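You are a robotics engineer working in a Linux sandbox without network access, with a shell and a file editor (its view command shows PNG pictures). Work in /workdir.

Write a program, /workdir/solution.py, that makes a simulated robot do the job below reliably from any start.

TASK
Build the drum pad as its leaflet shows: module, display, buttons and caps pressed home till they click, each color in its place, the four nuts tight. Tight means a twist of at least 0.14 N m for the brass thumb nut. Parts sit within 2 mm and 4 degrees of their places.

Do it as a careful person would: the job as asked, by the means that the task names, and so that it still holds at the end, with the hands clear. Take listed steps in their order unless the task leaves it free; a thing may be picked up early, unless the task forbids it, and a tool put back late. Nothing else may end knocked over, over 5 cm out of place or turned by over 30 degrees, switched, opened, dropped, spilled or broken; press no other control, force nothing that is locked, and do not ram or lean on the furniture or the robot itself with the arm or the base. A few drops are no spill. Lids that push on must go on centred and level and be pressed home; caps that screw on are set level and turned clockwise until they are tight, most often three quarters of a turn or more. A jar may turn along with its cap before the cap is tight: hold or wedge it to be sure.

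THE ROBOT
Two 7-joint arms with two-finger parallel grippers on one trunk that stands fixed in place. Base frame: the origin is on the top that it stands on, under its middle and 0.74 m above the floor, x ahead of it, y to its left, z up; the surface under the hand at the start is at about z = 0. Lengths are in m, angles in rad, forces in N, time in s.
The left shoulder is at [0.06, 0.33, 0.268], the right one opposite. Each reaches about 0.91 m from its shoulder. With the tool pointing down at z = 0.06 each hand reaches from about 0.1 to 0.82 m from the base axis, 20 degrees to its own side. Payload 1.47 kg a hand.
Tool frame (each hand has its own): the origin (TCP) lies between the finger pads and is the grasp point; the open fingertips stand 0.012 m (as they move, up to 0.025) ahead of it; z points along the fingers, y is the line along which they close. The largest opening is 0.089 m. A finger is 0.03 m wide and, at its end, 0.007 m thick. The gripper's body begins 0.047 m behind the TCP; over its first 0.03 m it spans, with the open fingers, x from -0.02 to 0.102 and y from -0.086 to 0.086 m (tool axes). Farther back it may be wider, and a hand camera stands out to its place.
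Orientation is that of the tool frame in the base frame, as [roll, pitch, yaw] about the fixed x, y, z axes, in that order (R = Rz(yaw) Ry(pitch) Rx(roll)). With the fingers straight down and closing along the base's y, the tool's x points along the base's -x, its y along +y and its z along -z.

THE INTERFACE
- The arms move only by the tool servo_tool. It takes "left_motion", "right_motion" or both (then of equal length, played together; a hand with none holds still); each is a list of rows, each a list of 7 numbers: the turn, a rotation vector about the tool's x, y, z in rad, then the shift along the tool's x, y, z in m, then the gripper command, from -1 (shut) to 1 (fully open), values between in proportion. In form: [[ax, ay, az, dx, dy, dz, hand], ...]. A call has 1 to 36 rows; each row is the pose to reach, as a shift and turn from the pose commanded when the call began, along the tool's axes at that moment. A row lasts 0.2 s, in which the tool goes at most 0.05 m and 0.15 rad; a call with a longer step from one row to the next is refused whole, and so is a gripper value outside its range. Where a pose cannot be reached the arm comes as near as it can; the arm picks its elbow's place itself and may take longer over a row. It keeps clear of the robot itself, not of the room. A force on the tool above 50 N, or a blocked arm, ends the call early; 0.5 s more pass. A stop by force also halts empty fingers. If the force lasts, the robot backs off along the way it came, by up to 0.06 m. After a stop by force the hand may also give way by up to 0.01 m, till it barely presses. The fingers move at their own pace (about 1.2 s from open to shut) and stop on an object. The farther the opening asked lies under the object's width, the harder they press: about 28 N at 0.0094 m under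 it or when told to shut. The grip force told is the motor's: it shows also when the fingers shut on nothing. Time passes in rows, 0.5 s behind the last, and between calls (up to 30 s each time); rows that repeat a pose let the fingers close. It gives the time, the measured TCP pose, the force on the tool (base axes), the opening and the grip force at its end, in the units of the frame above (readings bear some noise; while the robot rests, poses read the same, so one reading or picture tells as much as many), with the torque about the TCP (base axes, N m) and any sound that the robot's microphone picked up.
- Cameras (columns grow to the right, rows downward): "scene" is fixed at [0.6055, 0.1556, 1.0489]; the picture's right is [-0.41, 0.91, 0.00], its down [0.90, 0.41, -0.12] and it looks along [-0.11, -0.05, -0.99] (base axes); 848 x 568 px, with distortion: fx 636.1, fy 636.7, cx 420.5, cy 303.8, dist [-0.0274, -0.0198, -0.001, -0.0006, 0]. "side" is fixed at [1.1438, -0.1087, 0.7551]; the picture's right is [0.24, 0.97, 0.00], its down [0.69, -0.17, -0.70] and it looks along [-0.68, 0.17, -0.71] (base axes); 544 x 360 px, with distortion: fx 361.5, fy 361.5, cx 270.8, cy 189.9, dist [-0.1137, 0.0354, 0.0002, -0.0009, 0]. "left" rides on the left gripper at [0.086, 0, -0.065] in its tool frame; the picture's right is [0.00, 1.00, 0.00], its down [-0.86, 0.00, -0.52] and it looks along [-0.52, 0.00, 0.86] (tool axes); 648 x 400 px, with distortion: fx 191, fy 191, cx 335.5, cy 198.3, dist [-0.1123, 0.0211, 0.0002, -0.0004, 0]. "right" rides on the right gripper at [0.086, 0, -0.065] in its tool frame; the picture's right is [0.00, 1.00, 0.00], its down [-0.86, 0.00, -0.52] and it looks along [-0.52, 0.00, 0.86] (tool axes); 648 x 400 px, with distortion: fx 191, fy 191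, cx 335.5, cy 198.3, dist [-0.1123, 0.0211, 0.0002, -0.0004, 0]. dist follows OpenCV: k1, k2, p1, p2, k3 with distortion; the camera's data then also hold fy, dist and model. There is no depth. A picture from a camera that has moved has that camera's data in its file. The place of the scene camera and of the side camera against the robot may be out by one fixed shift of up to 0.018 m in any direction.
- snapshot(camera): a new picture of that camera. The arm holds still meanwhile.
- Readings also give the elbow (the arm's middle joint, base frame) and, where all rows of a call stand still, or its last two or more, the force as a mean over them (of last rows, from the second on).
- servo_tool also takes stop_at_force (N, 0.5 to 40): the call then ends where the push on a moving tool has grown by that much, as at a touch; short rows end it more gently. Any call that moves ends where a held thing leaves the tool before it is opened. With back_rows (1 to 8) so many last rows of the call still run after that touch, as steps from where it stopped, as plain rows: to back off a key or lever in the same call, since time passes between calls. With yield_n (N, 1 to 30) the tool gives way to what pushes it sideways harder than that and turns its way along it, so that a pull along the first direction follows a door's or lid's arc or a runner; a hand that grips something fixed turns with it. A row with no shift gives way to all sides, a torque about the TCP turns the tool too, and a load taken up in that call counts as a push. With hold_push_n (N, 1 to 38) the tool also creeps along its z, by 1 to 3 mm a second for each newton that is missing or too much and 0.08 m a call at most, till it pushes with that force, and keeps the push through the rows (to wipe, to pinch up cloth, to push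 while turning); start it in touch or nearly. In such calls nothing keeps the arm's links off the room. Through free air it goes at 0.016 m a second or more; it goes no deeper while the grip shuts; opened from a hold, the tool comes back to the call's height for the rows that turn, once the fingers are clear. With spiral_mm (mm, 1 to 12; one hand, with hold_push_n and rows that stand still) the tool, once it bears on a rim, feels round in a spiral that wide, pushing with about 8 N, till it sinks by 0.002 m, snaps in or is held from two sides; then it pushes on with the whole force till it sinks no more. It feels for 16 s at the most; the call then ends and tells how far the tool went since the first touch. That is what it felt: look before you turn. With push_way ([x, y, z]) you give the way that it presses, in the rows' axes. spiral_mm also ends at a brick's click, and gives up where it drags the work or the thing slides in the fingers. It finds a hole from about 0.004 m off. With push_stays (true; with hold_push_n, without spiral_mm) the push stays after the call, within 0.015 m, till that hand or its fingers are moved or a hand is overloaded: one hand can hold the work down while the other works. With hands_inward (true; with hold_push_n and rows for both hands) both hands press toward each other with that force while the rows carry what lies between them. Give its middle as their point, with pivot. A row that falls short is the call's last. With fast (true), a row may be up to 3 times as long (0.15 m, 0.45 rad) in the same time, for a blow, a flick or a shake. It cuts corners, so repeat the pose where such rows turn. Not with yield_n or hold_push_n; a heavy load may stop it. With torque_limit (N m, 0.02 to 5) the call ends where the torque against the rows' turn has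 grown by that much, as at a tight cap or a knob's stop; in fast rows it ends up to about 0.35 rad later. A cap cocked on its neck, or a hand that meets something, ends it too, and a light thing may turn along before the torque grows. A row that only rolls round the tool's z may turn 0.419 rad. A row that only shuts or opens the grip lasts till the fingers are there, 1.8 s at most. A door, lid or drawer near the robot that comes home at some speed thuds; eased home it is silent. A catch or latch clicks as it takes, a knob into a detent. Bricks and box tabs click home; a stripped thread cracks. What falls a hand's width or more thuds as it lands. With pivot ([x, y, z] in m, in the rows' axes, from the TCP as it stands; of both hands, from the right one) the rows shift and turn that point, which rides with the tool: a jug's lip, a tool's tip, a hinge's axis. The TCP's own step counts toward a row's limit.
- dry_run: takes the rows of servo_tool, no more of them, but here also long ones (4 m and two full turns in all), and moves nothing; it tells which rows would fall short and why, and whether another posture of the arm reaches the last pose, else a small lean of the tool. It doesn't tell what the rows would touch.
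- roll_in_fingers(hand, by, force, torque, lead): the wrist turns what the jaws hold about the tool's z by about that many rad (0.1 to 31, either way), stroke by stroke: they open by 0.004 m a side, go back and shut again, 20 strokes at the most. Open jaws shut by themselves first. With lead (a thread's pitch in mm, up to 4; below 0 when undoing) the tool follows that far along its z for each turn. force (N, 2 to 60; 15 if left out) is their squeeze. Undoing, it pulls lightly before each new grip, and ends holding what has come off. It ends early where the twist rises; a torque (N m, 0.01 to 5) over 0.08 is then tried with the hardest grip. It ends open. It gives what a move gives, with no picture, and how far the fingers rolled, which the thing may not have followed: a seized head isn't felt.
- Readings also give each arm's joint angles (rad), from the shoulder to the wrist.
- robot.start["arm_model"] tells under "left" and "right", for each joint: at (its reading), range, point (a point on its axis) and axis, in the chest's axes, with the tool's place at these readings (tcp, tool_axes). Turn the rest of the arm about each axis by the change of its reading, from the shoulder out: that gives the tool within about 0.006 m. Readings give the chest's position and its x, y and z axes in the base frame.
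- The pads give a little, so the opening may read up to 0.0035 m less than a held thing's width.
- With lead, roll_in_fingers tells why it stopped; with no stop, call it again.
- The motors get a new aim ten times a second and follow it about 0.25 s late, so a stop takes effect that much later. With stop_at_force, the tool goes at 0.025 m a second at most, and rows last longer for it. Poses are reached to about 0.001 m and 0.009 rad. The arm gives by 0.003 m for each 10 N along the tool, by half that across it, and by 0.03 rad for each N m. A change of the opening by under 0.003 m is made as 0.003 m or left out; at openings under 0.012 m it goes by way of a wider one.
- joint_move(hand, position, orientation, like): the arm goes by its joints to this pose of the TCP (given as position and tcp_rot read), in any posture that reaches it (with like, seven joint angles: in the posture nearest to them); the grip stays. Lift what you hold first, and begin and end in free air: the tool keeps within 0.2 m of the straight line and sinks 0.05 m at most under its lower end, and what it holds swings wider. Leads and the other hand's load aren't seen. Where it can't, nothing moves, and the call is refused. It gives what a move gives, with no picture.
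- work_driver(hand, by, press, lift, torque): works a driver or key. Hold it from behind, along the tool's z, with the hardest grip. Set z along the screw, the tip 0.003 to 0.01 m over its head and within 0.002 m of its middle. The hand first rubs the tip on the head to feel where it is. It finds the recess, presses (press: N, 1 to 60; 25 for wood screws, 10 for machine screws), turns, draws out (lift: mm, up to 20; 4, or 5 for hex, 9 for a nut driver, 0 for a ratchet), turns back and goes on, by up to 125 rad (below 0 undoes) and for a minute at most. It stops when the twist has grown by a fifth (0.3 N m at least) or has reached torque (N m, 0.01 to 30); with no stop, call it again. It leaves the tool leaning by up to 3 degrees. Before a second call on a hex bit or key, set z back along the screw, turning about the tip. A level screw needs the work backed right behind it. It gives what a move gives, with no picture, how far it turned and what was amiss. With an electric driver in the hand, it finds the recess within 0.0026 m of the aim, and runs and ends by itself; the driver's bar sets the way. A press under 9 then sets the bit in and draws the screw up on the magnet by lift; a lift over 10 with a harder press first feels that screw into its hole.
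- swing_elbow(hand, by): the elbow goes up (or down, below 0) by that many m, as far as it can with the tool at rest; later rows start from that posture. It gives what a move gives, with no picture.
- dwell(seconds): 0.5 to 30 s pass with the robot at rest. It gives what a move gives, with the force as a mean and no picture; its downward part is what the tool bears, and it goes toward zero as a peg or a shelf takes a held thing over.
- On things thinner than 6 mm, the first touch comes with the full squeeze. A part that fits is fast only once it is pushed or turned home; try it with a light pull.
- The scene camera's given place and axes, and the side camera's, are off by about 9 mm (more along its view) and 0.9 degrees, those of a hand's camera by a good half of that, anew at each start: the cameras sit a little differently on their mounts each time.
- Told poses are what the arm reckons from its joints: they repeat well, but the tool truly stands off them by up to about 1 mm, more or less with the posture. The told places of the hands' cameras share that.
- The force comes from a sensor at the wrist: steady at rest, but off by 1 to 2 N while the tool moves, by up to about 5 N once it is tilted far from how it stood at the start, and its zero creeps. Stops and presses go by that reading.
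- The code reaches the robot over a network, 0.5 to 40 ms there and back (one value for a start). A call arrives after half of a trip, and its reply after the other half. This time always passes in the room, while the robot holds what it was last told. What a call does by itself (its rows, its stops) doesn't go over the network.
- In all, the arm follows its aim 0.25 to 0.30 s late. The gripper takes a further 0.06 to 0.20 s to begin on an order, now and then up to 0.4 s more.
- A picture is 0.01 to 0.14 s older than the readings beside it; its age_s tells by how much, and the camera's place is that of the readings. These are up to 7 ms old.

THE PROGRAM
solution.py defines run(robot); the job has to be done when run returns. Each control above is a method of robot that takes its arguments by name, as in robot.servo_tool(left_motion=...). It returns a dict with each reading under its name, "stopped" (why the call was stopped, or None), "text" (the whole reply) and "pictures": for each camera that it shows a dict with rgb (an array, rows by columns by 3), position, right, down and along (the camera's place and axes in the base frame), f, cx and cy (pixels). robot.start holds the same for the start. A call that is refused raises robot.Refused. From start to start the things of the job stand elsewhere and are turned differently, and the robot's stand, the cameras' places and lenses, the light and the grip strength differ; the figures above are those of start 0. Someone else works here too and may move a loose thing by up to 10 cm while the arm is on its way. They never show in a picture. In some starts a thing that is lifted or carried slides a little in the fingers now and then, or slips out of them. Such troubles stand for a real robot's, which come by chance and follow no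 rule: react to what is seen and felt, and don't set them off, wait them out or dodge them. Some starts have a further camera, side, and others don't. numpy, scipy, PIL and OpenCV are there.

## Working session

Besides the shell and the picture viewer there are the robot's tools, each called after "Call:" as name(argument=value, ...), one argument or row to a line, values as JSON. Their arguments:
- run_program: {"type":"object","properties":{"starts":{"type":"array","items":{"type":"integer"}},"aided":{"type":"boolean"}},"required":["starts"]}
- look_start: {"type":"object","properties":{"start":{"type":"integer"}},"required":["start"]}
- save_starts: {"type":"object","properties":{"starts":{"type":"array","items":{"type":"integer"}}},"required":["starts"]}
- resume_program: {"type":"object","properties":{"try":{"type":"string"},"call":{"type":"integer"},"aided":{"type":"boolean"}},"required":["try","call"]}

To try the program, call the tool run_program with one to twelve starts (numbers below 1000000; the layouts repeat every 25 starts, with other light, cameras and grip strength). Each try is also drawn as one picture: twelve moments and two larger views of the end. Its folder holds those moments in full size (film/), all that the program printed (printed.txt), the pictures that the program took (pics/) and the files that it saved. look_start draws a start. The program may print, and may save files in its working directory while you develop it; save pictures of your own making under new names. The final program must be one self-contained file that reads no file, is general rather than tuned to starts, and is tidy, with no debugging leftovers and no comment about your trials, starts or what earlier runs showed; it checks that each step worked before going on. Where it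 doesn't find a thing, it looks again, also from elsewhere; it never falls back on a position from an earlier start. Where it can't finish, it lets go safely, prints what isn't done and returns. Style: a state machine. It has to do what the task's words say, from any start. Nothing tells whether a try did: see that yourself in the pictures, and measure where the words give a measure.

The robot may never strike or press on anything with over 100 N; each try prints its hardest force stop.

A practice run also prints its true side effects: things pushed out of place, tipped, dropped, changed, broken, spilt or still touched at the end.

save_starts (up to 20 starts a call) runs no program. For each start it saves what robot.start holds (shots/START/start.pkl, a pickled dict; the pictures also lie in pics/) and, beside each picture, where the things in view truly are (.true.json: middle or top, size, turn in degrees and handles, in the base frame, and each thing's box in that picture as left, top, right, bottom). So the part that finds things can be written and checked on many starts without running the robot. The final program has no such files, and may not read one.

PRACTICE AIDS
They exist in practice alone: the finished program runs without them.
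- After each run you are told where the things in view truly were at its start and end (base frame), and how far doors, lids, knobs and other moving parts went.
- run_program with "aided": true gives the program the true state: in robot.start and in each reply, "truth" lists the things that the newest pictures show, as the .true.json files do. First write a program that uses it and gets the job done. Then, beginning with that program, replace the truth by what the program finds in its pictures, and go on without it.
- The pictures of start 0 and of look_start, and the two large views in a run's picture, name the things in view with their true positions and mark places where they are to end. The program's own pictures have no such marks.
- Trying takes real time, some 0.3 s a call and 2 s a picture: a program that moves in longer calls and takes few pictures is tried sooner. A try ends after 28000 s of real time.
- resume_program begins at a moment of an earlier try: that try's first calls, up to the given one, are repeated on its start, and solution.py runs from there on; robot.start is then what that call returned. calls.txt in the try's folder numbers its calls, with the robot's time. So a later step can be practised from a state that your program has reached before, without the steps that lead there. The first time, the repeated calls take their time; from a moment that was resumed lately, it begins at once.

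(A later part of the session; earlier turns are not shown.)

```bash
cd /workdir && ./lg 30 200 | sed -n 1,75p | cut -c1-190
```

```text
#0 0.0 survey the board
 parts 18 bias [array([0. , 0. , 0.1]), array([-0.4, 0.8, 0.2])]
#36 43.5 take_panel the board
#44 86.9 fit_panel the board
 held [ -0.24 -15.89 28.03] [-0.17 0.24 0.09] ERR [ -0.39 0.19 -19.63] tilt 0.1/0 yaw -0.01
 pressed calls 7 over floor 2.6 False
 height 0.6 clicked False xy [ 0.07 -0.11]
#57 101.0 inspect the blue module at (-54, 19)
 part sc 0.89 lead 0.30 tilt 0 l FIT c1.6 pick(l0 r0) put(l0 R0.55) ERR [-0.52 0.83 0. ] tilt 0.0/0 yaw 0.03
#64 110.4 take_part the blue module at (-54, 19)
#67 118.8 fit_part the blue module at (-54, 19)
 in_fingers [-1.1 1.4]
 held [-1.49 0.01 22.53] [-0. -0. 1.46] ERR [-0.48 0.57 -0.49] tilt 0.2/0 yaw -1.32
 board ERR [ -0.38 0.01 -20. ] tilt 0.0/0 yaw 0.05
 pressed calls 14 over floor 9.2 False
 pressed calls 9 over floor 12.2 False
 pressed calls 8 over floor 10.8 False
 pressed calls 11 over floor 9.7 False
 pressed calls 11 over floor 10.4 False
 pressed calls 10 over floor 10.2 False
 pressed calls 9 over floor 10.2 False
 height 12.6 clicked False xy [ 0.48 -2.36]
#167 201.2 fit_part the blue module at (-54, 19)
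 in_fingers [ 2.6 -3.1]
SETBACK the blue module at (-54, 19) it doesn't sit in the fingers as it should
#169 202.8 recover the blue module at (-54, 19)
#171 204.6 set_down the blue module at (-54, 19)
#175 210.4 inspect the blue module at (-54, 19)
#186 234.3 search the blue module at (-54, 19)
SETBACK the blue module at (-54, 19) it is nowhere to be seen
#221 280.3 recover the blue module at (-54, 19)
#224 314.2 search the blue module at (-54, 19)
SETBACK the blue module at (-54, 19) it is nowhere to be seen
#256 343.5 recover the blue module at (-54, 19)
#261 379.1 search the blue module at (-54, 19)
SETBACK the blue module at (-54, 19) it is nowhere to be seen
#297 416.3 recover the blue module at (-54, 19)
#300 450.4 search the blue module at (-54, 19)
SETBACK the blue module at (-54, 19) it is nowhere to be seen
#332 479.0 recover the blue module at (-54, 19)
#337 516.2 search the blue module at (-54, 19)
SETBACK the blue module at (-54, 19) it is nowhere to be seen
#369 545.6 recover the blue module at (-54, 19)
#374 581.3 search the blue module at (-54, 19)
SETBACK the blue module at (-54, 19) it is nowhere to be seen
#406 610.9 recover the blue module at (-54, 19)
#411 646.5 search the blue module at (-54, 19)
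SETBACK the blue module at (-54, 19) it is nowhere to be seen
#443 677.2 recover the blue module at (-54, 19)
#446 711.3 search the blue module at (-54, 19)
SETBACK the blue module at (-54, 19) it is nowhere to be seen
#477 739.7 recover the blue module at (-54, 19)
#479 771.5 finish the blue module at (-54, 19)
Not done: the blue module at (-54, 19), the slate display at (0, 52), the plate, the brass nut at (-100, -72), the brass nut at (100, 72), the brass nut at (100, -72), th
END 774.8 real 1865 rss 379 19
```

```bash
cd /workdir && ./lg 30 200 118 190
```

```text
 #118 162.8 l n1 [445.6 -70.1 62. ] w20.0 F [-2.3, 1.4, 17.2] Tz -0.13 q3 0.312 
 #119 163.6 l n1 [445.5 -70. 62. ] w20.0 F [-1.1, 0.1, 17.6] Tz -0.12 q3 0.312 
 #120 164.3 l n1 [445.5 -70. 62. ] w20.0 F [-1.2, 0.2, 17.4] Tz -0.12 q3 0.312 
 #121 165.1 l n1 [445.4 -70. 61.9] w20.0 F [-1.8, 1.1, 19.5] Tz -0.12 q3 0.312 
 #122 165.8 l n1 [445.2 -69.5 62. ] w20.0 F [-0.3, -1.1, 0.3] Tz -0.3 q3 0.316 
 pressed calls 11 over floor 9.7 False
 #123 166.6 l n1 [445.5 -68.9 67.2] w20.0 F [0.5, -0.4, -2.6] Tz -0.23 q3 0.319 
 #124 167.4 l n1 [446. -69.2 67.7] w20.0 F [-1.0, -2.1, -1.2] Tz -0.1 q3 0.319 
 #125 168.1 l n1 [446. -69.7 67.3] w20.0 F [-1.8, -1.9, -0.1] Tz -0.07 q3 0.318 
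 #126 168.9 l n1 [446. -69.8 67. ] w20.0 F [-2.1, -1.7, 0.4] Tz -0.07 q3 0.318 
 #127 169.6 l n1 [445.9 -70. 66.1] w20.0 F [-3.0, -2.7, 1.2] Tz -0.07 q3 0.319 
 #128 170.8 l n5 [446.4 -69.8 63.2] w20.0 F [-2.3, -1.3, 0.2] Tz -0.11 q3 0.316 {saf: 4} {row 3: F was asked; the commanded p}
 #129 171.6 l n1 [446.5 -69.8 62.9] w20.0 F [-4.8, -0.7, 5.8] Tz -0.1 q3 0.318 
 #130 172.3 l n1 [446.5 -69.9 62.9] w20.0 F [-5.4, -0.1, 10.9] Tz -0.12 q3 0.318 
 #131 173.1 l n1 [446.7 -70. 62.8] w20.0 F [-7.4, 2.3, 16.3] Tz -0.14 q3 0.318 
 #132 173.8 l n1 [446.7 -70. 62.7] w20.0 F [-6.0, 1.1, 17.0] Tz -0.13 q3 0.316 
 #133 174.6 l n1 [446.7 -69.9 62.7] w20.0 F [-6.2, 0.6, 18.4] Tz -0.11 q3 0.318 
 #134 175.3 l n1 [446.5 -69.8 62.7] w20.0 F [-5.3, 0.4, 19.4] Tz -0.13 q3 0.316 
 #135 176.1 l n1 [446.5 -69.7 62.6] w20.0 F [-5.1, -0.7, 20.1] Tz -0.11 q3 0.318 
 #136 176.9 l n1 [446.5 -69.7 62.6] w20.0 F [-4.9, -0.6, 20.2] Tz -0.12 q3 0.318 
 #137 177.6 l n1 [446.6 -69.7 62.3] w20.0 F [-5.7, -0.1, 22.0] Tz -0.1 q3 0.318 
 #138 178.5 l n1 [446.1 -69.2 62.7] w20.0 F [-2.1, -2.7, -0.6] Tz -0.02 q3 0.314 
 pressed calls 11 over floor 10.4 False
 #139 179.2 l n1 [446.8 -68.1 67.1] w20.0 F [-1.8, -2.0, -1.2] Tz 0.0 q3 0.316 
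 #140 180.0 l n1 [447. -68.5 66.7] w20.0 F [-3.1, -2.6, -0.6] Tz 0.04 q3 0.312 
 #141 180.7 l n1 [447.2 -68.7 66.5] w20.0 F [-3.4, -2.2, -0.3] Tz 0.06 q3 0.312 
 #142 181.5 l n1 [447.7 -69.5 65.3] w20.0 F [-4.0, -1.9, 0.1] Tz 0.06 q3 0.311 
 #143 182.7 l n5 [447.8 -69.5 63.2] w20.0 F [-2.7, -2.0, -0.3] Tz 0.06 q3 0.311 {saf: 4} {row 3: F was asked; the commanded p}
 #144 183.4 l n1 [447.7 -69.8 63.2] w20.0 F [-6.4, 0.2, 5.9] Tz 0.03 q3 0.307 
 #145 184.2 l n1 [447.9 -69.9 63.1] w20.0 F [-8.9, 3.3, 13.3] Tz 0.03 q3 0.307 
 #146 184.9 l n1 [448. -69.9 63. ] w20.0 F [-9.6, 3.1, 16.5] Tz 0.03 q3 0.307 
 #147 185.7 l n1 [447.9 -69.8 63. ] w20.0 F [-8.5, 2.0, 16.6] Tz 0.03 q3 0.307 
 #148 186.4 l n1 [447.8 -69.7 62.9] w20.0 F [-7.1, 0.8, 17.3] Tz 0.02 q3 0.307 
 #149 187.2 l n1 [447.8 -69.7 62.9] w20.0 F [-6.8, 1.0, 17.3] Tz 0.02 q3 0.307 
 #150 187.9 l n1 [447.9 -69.7 62.7] w20.0 F [-7.5, 1.6, 19.0] Tz 0.0 q3 0.307 
 #151 188.7 l n1 [447.6 -69.5 62.4] w20.0 F [-5.8, 0.1, 19.4] Tz 0.0 q3 0.307 
 #152 189.4 l n1 [447.5 -69.6 62.5] w20.0 F [-4.2, -2.1, 0.7] Tz 0.02 q3 0.302 
 pressed calls 10 over floor 10.2 False
 #153 190.2 l n1 [448.4 -69.1 66.7] w20.0 F [-2.8, -2.0, -1.1] Tz 0.02 q3 0.304 
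 #154 190.9 l n1 [448.9 -69.1 66.5] w20.0 F [-4.5, 0.3, -0.5] Tz 0.07 q3 0.309 
 #155 191.7 l n1 [448.7 -69.1 65.2] w20.0 F [-4.0, 1.6, -0.1] Tz 0.02 q3 0.309 
 #156 192.5 l n1 [448.7 -69.1 65.1] w20.0 F [-2.4, 1.4, -0.2] Tz -0.02 q3 0.307 
 #157 193.2 l n1 [448.9 -69.7 63.1] w20.0 F [-3.4, 4.1, 1.2] Tz -0.03 q3 0.305 
 #158 194.3 l n4 [448.9 -69.6 63.2] w20.0 F [-1.3, -0.8, 0.4] Tz -0.09 q3 0.305 {saf: 4} {row 3: F was asked; the commanded p}
 #159 195.0 l n1 [449. -69.7 63.2] w20.0 F [-3.7, 3.4, 6.7] Tz -0.08 q3 0.304 
 #160 195.8 l n1 [449.1 -69.9 63. ] w20.0 F [-6.3, 6.3, 14.3] Tz -0.04 q3 0.302 
 #161 196.5 l n1 [449.2 -69.9 62.9] w20.0 F [-7.2, 6.3, 17.1] Tz -0.01 q3 0.304 
 #162 197.3 l n1 [449.1 -69.9 62.7] w20.0 F [-6.5, 6.5, 18.4] Tz -0.01 q3 0.302 
 #163 198.0 l n1 [449.1 -70. 62.7] w20.0 F [-6.3, 6.5, 18.4] Tz -0.01 q3 0.302 
 #164 198.8 l n1 [448.9 -69.9 62.4] w20.0 F [-4.8, 5.2, 18.7] Tz -0.02 q3 0.302 
 #165 199.5 l n1 [448.9 -69.9 62.3] w20.0 F [-5.5, 6.0, 20.8] Tz -0.01 q3 0.302 
 #166 200.4 l n1 [448.9 -70. 62.5] w20.0 F [-0.3, -0.7, 0.1] Tz -0.02 q3 0.3 
 pressed calls 9 over floor 10.2 False
 #167 201.2 l n1 [448.9 -69.7 66.9] w20.0 F [-0.7, 0.0, -1.4] Tz 0.01 q3 0.304 
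 height 12.6 clicked False xy [ 0.48 -2.36]
STATE #167 201.2 fit_part the blue module at (-54, 19) wall 793
 #168 202.8 l n5 [446.7 -70.9 109.3] w20.0 F [0.2, -0.3, -1.3] Tz 0.0 q3 0.332 
 #169 look left
 in_fingers [ 2.6 -3.1]
SETBACK the blue module at (-54, 19) it doesnt sit in the fingers as it should
Setback with the blue module at (-54, 19): it doesnt sit in the fingers as it should.
STATE #169 202.8 recover the blue module at (-54, 19) wall 798
 #170 203.9 l n2 [446.8 -70.9 109.3] w20.0 F [0.0, -0.2, -1.3] Tz 0.0 q3 0.332 
 #171 204.6 l n1 [446.8 -70.1 119.9] w20.0 F [0.1, -0.2, -1.3] Tz 0.01 q3 0.335 
STATE #171 204.6 set_down the blue module at (-54, 19) wall 802
 #172 207.1 l n8 [529.4 50.7 89.6] w20.0 F [0.2, -0.1, -1.1] Tz 0.0 q3 0.269 
 #173 208.3 l n9 [530.3 50.3 81.9] w20.0 F [0.0, -0.3, -1.3] Tz -0.01 q3 0.265 {saf: 4} {row 4: F was asked; the commanded p}
 #174 209.5 l n1 [530.4 50.3 81.9] w28.5 F [0.2, -0.1, 0.2] Tz -0.01 q3 0.265 
 #175 210.4 l n2 [529.7 50.7 132.5] w28.5 F [0.0, -0.1, -0.2] Tz -0.01 q3 0.283 
STATE #175 210.4 inspect the blue module at (-54, 19) wall 816
 #176 212.8 l n8 [302.8 444.8 357.8] w88.7 F [0.4, -0.3, 0.0] Tz -0.03 q3 -0.113 
 #177 213.7 l n2 [303.1 444.7 357.8] w88.7 F [0.3, 0.0, -0.1] Tz -0.02 q3 -0.112 
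 #178 214.5 l n1 [304.2 443.3 359.7] w88.7 F [-0.1, 0.1, -0.3] Tz -0.01 q3 -0.103 
 #179 217.1 r n10 [548.7 61.2 106.1] w56.0 F [0.4, -0.5, -0.3] Tz 0.0 q3 -0.023 
 #180 look right
 #181 219.8 r n10 [529.8 50.5 89.1] w56.0 F [0.5, -0.3, 0.0] Tz 0.0 q3 0.339 
 #182 look right
 #183 232.6 r n14 [565.5 6.3 155.8] w56.0 F [0.6, -0.4, -0.2] Tz 0.01 q3 -0.25 
 #184 look right
 #185 234.3 r n5 [510. -2.5 156. ] w56.0 F [0.5, -0.2, -0.2] Tz 0.01 q3 -0.419 
 #186 look right
STATE #186 234.3 search the blue module at (-54, 19) wall 901
 #187 246.4 r n3 [ 504.3 -200.9 222.8] w88.7 F [0.6, -0.4, -0.2] Tz 0.01 q3 -0.504 
 #188 248.6 r joint n0 [ 504.3 -202.4 223.1] w88.7 F [0.2, -0.5, -0.2] Tz 0.0 q3 -0.506 
 #189 249.7 r n1 [ 483.3 -265.6 246.7] w88.7 F [0.4, -0.4, -0.4] Tz 0.0 q3 -0.543 
 #190 251.2 r joint n0 [ 483.5 -265.6 246.8] w88.7 F [0.5, -0.4, 0.0] Tz 0.0 q3 0.003 
```

```bash
cd /workdir && ./lg 30 200 60 118 | cut -c1-110; cat src/d_arm.py
```

```text
 #60 107.3 l n2 [582.9 -1.1 106. ] w56.0 F [-0.1, 0.1, -0.2] Tz 0.01 q3 0.302 
 #61 108.0 l n1 [585.2 0.2 105.2] w56.0 F [-0.3, -0.1, -0.2] Tz 0.0 q3 0.297 
 #62 look left
 #63 110.4 l n9 [569.3 14.5 88.2] w56.0 F [-0.1, 0.0, -0.2] Tz 0.0 q3 -0.002 
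 #64 look left
 part sc 0.89 lead 0.30 tilt 0 l FIT c1.6 pick(l0 r0) put(l0 R0.55) ERR [-0.52 0.83 0. ] tilt 0.0/0 yaw 0.03
STATE #64 110.4 take_part the blue module at (-54, 19) wall 374
 #65 114.7 l n2 [569.2 14.5 88.2] w28.0 F [0.2, -0.1, -0.2] Tz 0.0 q3 -0.002 
 #66 117.5 l n11 [569. 14.4 38.2] w28.0 F [0.0, 0.1, -0.2] Tz 0.0 q3 -0.002 {saf: 6} 
 #67 118.8 l n1 [569. 14.5 38.3] w20.0 F [-0.1, 0.1, 0.1] Tz 0.0 q3 -0.002 
STATE #67 118.8 fit_part the blue module at (-54, 19) wall 386
 #68 121.6 l n11 [445.9 -69.3 108.8] w20.0 F [-0.2, 0.0, -0.2] Tz -0.01 q3 0.339 
 #69 look left
 in_fingers [-1.1 1.4]
 fit_edges n304 share 0.83 [ 0.27 -0.34 0.34 -0. -0. 0.06]
 held [-1.49 0.01 22.53] [-0. -0. 1.46] ERR [-0.48 0.57 -0.49] tilt 0.2/0 yaw -1.32
 board ERR [ -0.38 0.01 -20. ] tilt 0.0/0 yaw 0.05
 #70 122.5 l n1 [447.3 -70.4 108.9] w20.0 F [-0.1, -0.2, -0.2] Tz 0.0 q3 0.333 
 #71 125.0 l n9 [447. -70.1 69.1] w20.0 F [0.0, -0.3, -0.1] Tz -0.01 q3 0.316 {saf: 5} 
 #72 126.3 l n6 [446.8 -69.9 64.2] w20.0 F [-0.3, 0.5, 0.4] Tz -0.01 q3 0.312 {saf: 4} {row 4: F was asked; th
 #73 127.1 l n1 [447. -70. 64.] w20.0 F [-1.8, 1.9, 5.3] Tz 0.0 q3 0.312 
 #74 127.8 l n1 [447. -70.1 63.9] w20.0 F [-4.5, 5.0, 11.5] Tz -0.03 q3 0.312 
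 #75 128.6 l n1 [447. -70.2 63.9] w20.0 F [-4.1, 5.0, 15.6] Tz -0.05 q3 0.312 
 #76 129.3 l n1 [447. -70.2 63.9] w20.0 F [-3.9, 3.8, 16.4] Tz -0.05 q3 0.312 
 #77 130.1 l n1 [447. -70.1 63.9] w20.0 F [-2.6, 2.4, 17.1] Tz -0.06 q3 0.312 
 #78 130.8 l n1 [447. -70.1 63.9] w20.0 F [-3.4, 3.4, 18.8] Tz -0.06 q3 0.312 
 #79 131.6 l n1 [446.5 -69.9 63.9] w20.0 F [-1.6, 1.1, 17.2] Tz -0.12 q3 0.312 
 #80 132.3 l n1 [446.7 -70. 62. ] w20.0 F [-1.1, 1.1, 17.1] Tz -0.12 q3 0.312 
 #81 133.1 l n1 [446.7 -70. 62. ] w20.0 F [-1.3, 1.4, 17.6] Tz -0.11 q3 0.312 
 #82 133.8 l n1 [446.7 -70. 61.7] w20.0 F [-1.6, 2.0, 18.8] Tz -0.11 q3 0.312 
 #83 134.6 l n1 [446.7 -70. 61.7] w20.0 F [-1.8, 2.0, 18.8] Tz -0.11 q3 0.312 
 #84 135.3 l n1 [446.7 -70. 61.5] w20.0 F [-0.7, 1.3, 19.9] Tz -0.11 q3 0.311 
 #85 136.1 l n1 [446.7 -70. 61.5] w20.0 F [0.2, -0.2, 0.4] Tz -0.02 q3 0.311 
 pressed calls 14 over floor 9.2 False
 #86 137.0 l n1 [446.5 -70.1 67.7] w20.0 F [-0.4, 0.7, -1.3] Tz -0.05 q3 0.314 
 #87 138.0 l n1 [447.2 -71.7 68. ] w20.0 F [0.2, -0.3, -1.0] Tz 0.0 q3 0.316 
 #88 139.2 l n6 [447.2 -71.9 64.9] w20.0 F [-0.1, -0.2, 0.1] Tz 0.01 q3 0.314 {saf: 4} {row 4: F was asked; th
 #89 139.9 l n1 [447.3 -71.9 64.9] w20.0 F [-1.9, 1.8, 5.3] Tz 0.03 q3 0.314 
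 #90 140.7 l n1 [447.5 -72.2 64.8] w20.0 F [-4.8, 4.6, 12.7] Tz 0.1 q3 0.314 
 #91 141.4 l n1 [447.4 -72.2 64.7] w20.0 F [-4.6, 4.5, 15.3] Tz 0.07 q3 0.314 
 #92 142.2 l n1 [447.3 -72.1 64.6] w20.0 F [-3.3, 3.6, 16.0] Tz 0.06 q3 0.314 
 #93 143.0 l n1 [447.3 -72. 64.5] w20.0 F [-2.5, 1.8, 15.1] Tz 0.05 q3 0.314 
 #94 143.7 l n1 [447.3 -72. 64.5] w20.0 F [-3.1, 2.7, 16.9] Tz 0.05 q3 0.314 
 #95 144.5 l n1 [447.2 -72. 64.4] w20.0 F [-2.3, 2.6, 18.1] Tz 0.03 q3 0.312 
 #96 145.2 l n1 [447.2 -71.8 64.5] w20.0 F [-0.2, 0.3, 0.8] Tz 0.0 q3 0.312 
 pressed calls 9 over floor 12.2 False
 #97 146.0 l n1 [447.1 -71.8 68. ] w20.0 F [0.3, -0.1, -1.3] Tz 0.0 q3 0.314 
 #98 146.7 l n1 [445.9 -71.1 67.5] w20.0 F [0.1, -0.3, -1.4] Tz -0.01 q3 0.314 
 #99 148.2 l n6 [447.1 -71.4 63.7] w20.0 F [0.4, -0.2, -0.3] Tz 0.0 q3 0.311 {saf: 4} {row 5: F was asked; the
 #100 148.9 l n1 [447. -71.3 63.7] w20.0 F [0.1, 1.8, 4.9] Tz 0.0 q3 0.311 
 #101 149.7 l n1 [447.2 -71.7 63.1] w20.0 F [-1.5, 3.5, 10.6] Tz 0.01 q3 0.309 
 #102 150.4 l n1 [447.3 -71.8 63.1] w20.0 F [-3.8, 4.9, 15.4] Tz 0.05 q3 0.309 
 #103 151.2 l n1 [447.2 -71.7 63.1] w20.0 F [-1.2, 2.4, 13.7] Tz 0.03 q3 0.309 
 #104 151.9 l n1 [447.2 -71.7 63.1] w20.0 F [-2.5, 3.9, 17.5] Tz 0.03 q3 0.309 
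 #105 152.7 l n1 [447.1 -71.6 63. ] w20.0 F [-1.2, 2.6, 18.0] Tz 0.02 q3 0.309 
 #106 153.4 l n1 [446.5 -70.9 63.1] w20.0 F [1.0, 1.5, 1.0] Tz -0.03 q3 0.312 
 pressed calls 8 over floor 10.8 False
 #107 154.2 l n1 [445.9 -70.9 65.4] w20.0 F [2.4, 1.1, -2.1] Tz -0.05 q3 0.312 
 #108 154.9 l n1 [445.5 -70.6 67. ] w20.0 F [3.4, -0.7, -1.9] Tz -0.15 q3 0.316 
 #109 155.7 l n1 [445. -70.5 66.7] w20.0 F [3.2, -1.1, -1.9] Tz -0.16 q3 0.316 
 #110 156.4 l n1 [444.7 -70.4 65.5] w20.0 F [1.2, -2.3, -1.2] Tz -0.13 q3 0.316 
 #111 157.2 l n1 [445.4 -70. 63.9] w20.0 F [0.7, -1.9, -1.4] Tz -0.08 q3 0.314 
 #112 158.3 l n4 [445.4 -70. 63. ] w20.0 F [-0.3, -0.7, 0.4] Tz -0.12 q3 0.314 {saf: 4} {row 3: F was asked; t
 #113 159.1 l n1 [445.4 -70. 63. ] w20.0 F [-1.4, -0.3, 5.2] Tz -0.11 q3 0.314 
 #114 159.8 l n1 [445.6 -70.2 62.1] w20.0 F [-3.0, 1.7, 10.1] Tz -0.14 q3 0.314 
 #115 160.6 l n1 [445.6 -70.2 62.1] w20.0 F [-2.6, 1.4, 13.1] Tz -0.13 q3 0.314 
 #116 161.3 l n1 [445.6 -70.2 62.1] w20.0 F [-2.5, 2.4, 16.4] Tz -0.15 q3 0.312 
 #117 162.1 l n1 [445.6 -70.1 62.1] w20.0 F [-1.6, 0.6, 15.3] Tz -0.12 q3 0.312 
 #118 162.8 l n1 [445.6 -70.1 62. ] w20.0 F [-2.3, 1.4, 17.2] Tz -0.13 q3 0.312 
# ------------------------------------------------------------------------------------------------
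# The arms
# ------------------------------------------------------------------------------------------------

WRIST = np.array([0, 0, -0.25])
BRISK = (0.08, 0.3)
CARRYING = (0.035, 0.25)
STEADY = (0.03, 0.14)
SLOW = (0.005, 0.1)
FEELING = (0.002, 0.1)
ELBOW_HELD = [0, 1, 3, 4, 5, 6]


class Setback(Exception):
    """Something didn't go as it should; the text tells what."""


class FellShort(Setback):
    """An arm couldn't get to where it was sent."""


class Arm:
    """One arm: its readings, the pose last commanded (aim), its kinematics and its moves."""

    def __init__(self, robot, side):
        self.robot, self.side = robot, side
        chest = Pose(robot.start["chest position"], np.transpose(robot.start["chest axes"]))
        model = robot.start["arm_model"][side]
        self.zero, self.limits = np.array(model["at"]), np.array(model["range"])
        self.pivots, self.hinges = chest(model["point"]), unit(model["axis"] @ chest.R.T)
        tool_axes = turn(turn_vector(np.transpose(model["tool_axes"])))
        self.tool = chest * Pose(model["tcp"], tool_axes)
        self.shoulder, self.senses = self.pivots[0], np.sign(self.hinges[:, 2])
        outward = np.sign(self.shoulder[1]) * 25 * DEG
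        self.home = Pose(self.shoulder + 0.27 * level(outward), pointing(outward)).at_height(0.36)
        self.mount, self.bias, self.grip = MOUNT, np.zeros(3), FULL_OPENING
        self.missed, self.clicked, self.leaflet_top = [], False, UP[None]
        self.read(robot.start)
        self.aim = self.pose

    def read(self, reply):
        def value(name):
            return np.array(reply[f"{self.side}_{name}"], float)

        axes = Rotation.from_euler("xyz", value("tcp_rot")).as_matrix()
        self.reading = Pose(value("position"), axes)
        self.joints, self.opening = value("joint angles"), float(value("gripper_width"))
        self.force = value("ft_force")
        self.clicked |= any(sound in str(reply.get("heard")) for sound in ("snap", "click"))
        return reply

    @property
    def pose(self):
        return self.reading.shifted(self.bias)

    @property
    def twist(self):
        """How far the last joint has turned the camera's side to the left."""
        return self.joints[6] * self.senses[6]

    def look(self):
        return View(self.robot.snapshot(camera=self.side)["pictures"][self.side], self)

    def azimuth(self, point):
        return heading(point - self.shoulder)

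    def forward(self, joints):
        """For rows of joint angles: the tool's poses, and a point and the axis of each joint."""
        link, points, axes = Poses(0 * joints[:, :3], [np.eye(3)] * len(joints)), [], []
        for pivot, hinge, angles in zip(self.pivots, self.hinges, (joints - self.zero).T):
            points.append(link.p + link.R @ pivot)
            axes.append(link.R @ hinge)
            turned = link.R @ Rotation.from_rotvec(np.outer(angles, hinge)).as_matrix()
            link = Poses(points[-1] - turned @ pivot, turned)
        return link * self.tool, np.stack(points, 1), np.stack(axes, 1)

    def approach(self, joints, places, axes, free=slice(7)):
        """Joint angles one least step nearer to these tool poses, and how far off they were."""
        reached, points, hinges = self.forward(joints)
        error = np.c_[places - reached.p, turn_vector(axes @ reached.R.transpose(0, 2, 1))]
        slope = np.concatenate([np.cross(hinges, reached.p[:, None] - points), hinges], 2)[:, free]
        step = np.linalg.solve(slope @ slope.transpose(0, 2, 1) + 1e-4 * np.eye(slope.shape[1]),
                               slope @ error[..., None])[..., 0]
        joints = joints.copy()
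        joints[:, free] += step / np.maximum(1, np.abs(step).max(1, keepdims=True) / 0.5)
        return joints, np.abs(error).max(1)

    def spare(self, joints):
        return np.minimum(joints - self.limits[:, 0], self.limits[:, 1] - joints).min(1)

    def gap(self, joints):
        """How far the upper arm, its bulge at the shoulder and the forearm keep off the leaflet."""
        _, points, axes = self.forward(joints)
        share = np.linspace(0, 1, 12)[:, None]

        def link(first, last, share):
            return points[:, [first]] + share * (points[:, [last]] - points[:, [first]])

        inward = -np.sign(self.shoulder[1]) * axes[:, [1]]
        links = [(link(1, 2, share), 0.045),
                 (link(1, 2, 0.565 * share - 0.065) + inward * (0.053 + 0.036 * share),
                  0.044 + 0.031 * share),
                 (link(3, 5, share), 0.065 + 0.04 * ramp(np.abs(joints[:, 4, None, None]), 0.2, 1))]
        gaps = [np.linalg.norm(middle[:, :, None] - self.leaflet_top, axis=3) - radius
                for middle, radius in links]
        return np.min(gaps, (0, 2, 3))

    def polar(self, tools):
        """The wrist's radius and azimuth about the shoulder, and the tool's angles from there."""
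        wrist = tools.p + tools.R @ WRIST
        yaw, lean, roll = pointing_angles(tools.R)
        azimuth = self.azimuth(wrist)
        return np.array([apart(wrist, self.shoulder), azimuth, wrap(yaw - azimuth), lean, roll])

    def postures(self, tools):
        """Joint angles with the elbow high for these poses, and which are in easy reach."""
        _, azimuth, twist, lean, roll = self.polar(tools)
        joints = np.tile([0, 0, 0, 1.6, 0, np.pi - 1.6, 0], (len(tools), 1))
        joints[:, 0], joints[:, 6] = azimuth * self.senses[0], twist * self.senses[6]
        for share in np.minimum(np.arange(15) / 7, 1):
            axes = pointing(azimuth + twist, lean * share, roll * share)
            places = tools.p + (tools.R - axes) @ WRIST
            joints, error = self.approach(joints, places, axes, ELBOW_HELD)
        easy = ((error < MM) & (self.spare(joints) > 0.1) & (joints[:, 1] > -1)
                & (joints[:, 3] > 0.4) & (joints[:, 5] > 0.3))
        for pose in self.missed:
            easy &= (np.linalg.norm(tools.p - pose.p, axis=1) > 0.08) | (
                (tools.R * pose.R).sum((1, 2)) < 1 + 2 * np.cos(0.3))
        return joints, easy

    def arc(self, goal, ease=0):
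        """A way round the shoulder to goal. With ease, the arm is drawn in and righted on it."""
        ends = self.polar(Poses.of(self.aim, goal))
        ends[2, 0] = self.twist + wrap(ends[2, 0] - self.twist)
        share = np.linspace(0, 1, 25)
        radius, azimuth, twist, lean, roll = ends[:, :1] + share * np.diff(ends)
        bow = ease * np.sin(np.pi * share)
        axes = pointing(azimuth + twist, lean * (1 - bow), roll * (1 - bow))
        wrist = self.shoulder + (radius + bow * (0.42 - radius) / 2)[:, None] * level(azimuth)
        places = wrist - axes @ WRIST
        places[:, 2] = self.aim.p[2] + share * (goal.p[2] - self.aim.p[2])
        return Poses(places, axes)

    def play(self, poses, **options):
        """Runs through poses, one a row. True if it was stopped on the way."""
        command = float(np.clip(2 * self.grip / FULL_OPENING - 1, -1, 1))
        for first in range(0, len(poses), 36):
            rows, last = [], np.zeros(3)
            for pose in poses[first:first + 36]:
                vector = turn_vector(self.aim.R.T @ pose.R)
                last = min(vector, vector - 2 * np.pi * unit(vector),
                           key=lambda v: np.linalg.norm(v - last))
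                rows.append([*map(float, last), *map(float, self.aim.local(pose.p)), command])
            if self.heed(self.robot.servo_tool(**{f"{self.side}_motion": rows}, **options), pose):
                return True
        return False

    def go_by_joints(self, joints):
        """In free air, takes the posture nearest to joints that has the tool at its aim."""
        angles = Rotation.from_matrix(self.aim.R).as_euler("xyz")
        reply = self.robot.joint_move(hand=self.side, position=(self.aim.p - self.bias).tolist(),
                                      orientation=angles.tolist(), like=joints.tolist())
        if self.heed(reply, self.aim):
            raise Setback(f"the {self.side} arm was stopped on its way")

    def heed(self, reply, goal):
        """Takes in the reply to a move to goal. True if it was stopped."""
        self.read(reply)
        self.aim = self.pose if reply["stopped"] else goal
        if "left the tool" in str(reply["stopped"]):
            raise Setback("it left the fingers")
        return bool(reply["stopped"])

    @staticmethod
    def spaced(path, pace):
        """Picks rows from a finely sampled path, evenly and no farther apart than pace allows."""
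        steps = np.array([a.step_to(b) for a, b in zip(path, path[1:])])
        lengths = (np.linalg.norm(steps.reshape(-1, 2, 3), axis=2) / pace).max(1) + 1e-9
        gone, rows = np.r_[0, np.cumsum(lengths)], []
        for mark in np.linspace(0, gone[-1], int(np.ceil(gone[-1])) + 1)[1:]:
            k = min(np.searchsorted(gone, mark), len(steps)) - 1
            rows.append(path[k].nudged(steps[k] * (mark - gone[k]) / lengths[k]))
        return rows

    def move(self, goal, pace=STEADY, **options):
        """A short, straight move. True if it was stopped."""
        return self.play(self.spaced([self.aim, goal], pace), **options)

    def lift(self, by):
        return self.move(self.aim.raised(by))

    def lower(self, by, force, pace=FEELING):
        """Goes down by so much, or till it touches with that force. True if it touched."""
        return self.move(self.aim.raised(-by), pace, stop_at_force=force)

    def before_sag(self, rows):
        """How many of the rows can be run before the elbow sinks aside or nears the leaflet."""
        joints = self.joints[None]
        for count, pose in enumerate(rows):
            for _ in range(2):
                joints, _ = self.approach(joints, pose.p, pose.R)
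            if abs(joints[0, 2]) > 0.55 or self.gap(joints)[0] < 0.02:
                return count
        return len(rows)

    def right_elbow(self):
        """With the tool at rest in free air, swings the elbow upright or away from the leaflet."""
        joints, ways, scores = np.tile(self.joints, (2, 1)), [], []
        possible = np.ones(2, bool)
        for swing in np.linspace(self.joints[2], [-0.35, 0.35], 30):
            joints = np.c_[joints[:, :2], swing, joints[:, 3:]]
            for _ in range(2):
                joints, error = self.approach(joints, self.aim.p, self.aim.R, ELBOW_HELD)
            possible &= (error < MM) & (self.spare(joints) > 0.08) | (not ways)
            ways.append(joints)
            score = np.minimum(self.gap(joints), 0.03) - 0.01 * np.abs(swing)
            scores.append(np.where(possible, score, -1))
        last, side = np.unravel_index(np.argmax(scores), np.shape(scores))
        way = np.array(ways)[:last + 1, side]
        while abs(way[-1, 2] - way[0, 2]) > 0.08:
            astray = np.linalg.norm(self.forward((way + way[0]) / 2)[0].p - self.aim.p, axis=1)
            way = way[max(1, (np.maximum.accumulate(astray) < 6 * MM).sum() - 1):]
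            self.go_by_joints(way[0])

    def follow(self, path, goal, pace):
        """Goes up to a path, along it and down to goal, and rights the elbow on it as needed."""
        def rows_of(*leg):
            still = all(pose.near(leg[0], 0.1 * MM, 0.001) for pose in leg)
            return [] if still else self.spaced(leg, pace) + [leg[-1]]

        up, along, down = rows_of(self.aim, path[0]), rows_of(*path), rows_of(path[-1], goal)
        rows, least = up + along + down or [goal], len(up)
        while rows:
            count = self.before_sag(rows)
            if len(rows) == len(down):
                count = len(rows)
            sagging = count < len(rows)
            if sagging:
                count = min(max(count, least), len(rows) - len(down))
            if self.play(rows[:count], fast=pace is not STEADY):
                raise Setback(f"the {self.side} arm was stopped on its way")
            if sagging:
                with contextlib.suppress(self.robot.Refused):
                    self.right_elbow()
            rows, least = rows[count:], 1
        if not self.pose.near(goal, 2 * MM, 0.015):
            self.play([goal] * 2)
        if not self.pose.near(goal, 2 * MM, 0.015) and self.pose.near(goal, 15 * MM, 0.1):
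            self.aim = self.pose
            self.move(goal)
        if not self.pose.near(goal, 3 * MM, 0.03):
            self.aim = self.pose
            self.missed.append(goal)
            raise FellShort(f"the {self.side} arm fell short")

    def settle(self, goal, distance=0.45 * MM, angle=0.012):
        """Sinks a little, and takes out what the readings show it to be off the line above goal."""
        for _ in range(3):
            step = self.pose.step_to(goal)
            step[3:] *= np.linalg.norm(step[3:]) > angle
            if np.linalg.norm(step[:2]) < distance and not step[3:].any():
                break
            self.move(self.aim.nudged(np.r_[0.7 * step[:2], -MM, 0.7 * step[3:]]))

    def open_to(self, opening):
        self.grip = opening
        self.play([self.aim])

    def press(self, forces, floor):
        """Presses down in stages, giving way sideways, till it clicks or the tool is at floor.

        forces(z) is the most that it may press with at the height z. It ends without load.
        """
        zero = self.force
        self.lower(self.pose.p[2] - floor, 4, (0.003, 0.1))
        for _ in range(30):
            push, z = self.force - zero, self.pose.p[2]
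            if self.clicked or push[2] > forces(z) - 1 or z < floor:
                break
            depth = np.clip((forces(z) - push[2]) / 3.5, 0.7, 3.5)
            self.move(self.aim.shifted(np.r_[push[:2] / 7, -depth] * MM))
        self.move(self.pose)

    def roll_to(self, twist, step=0.41, **options):
        """Turns about the tool's axis till the last joint stands at twist. True if stopped."""
        angles = np.linspace(0, self.twist - twist, int(abs(self.twist - twist) / step) + 2)[1:]
        return self.play([self.aim * Pose.flat((0, 0, 0), a) for a in angles], **options)

    def unwind(self):
        """In free air, brings the joints back to the usual posture if they have left it."""
        joints = self.postures(Poses.of(self.pose))[0][0]
        if np.abs(joints - self.joints).max() > 1.3:
            self.go_by_joints(joints)
```

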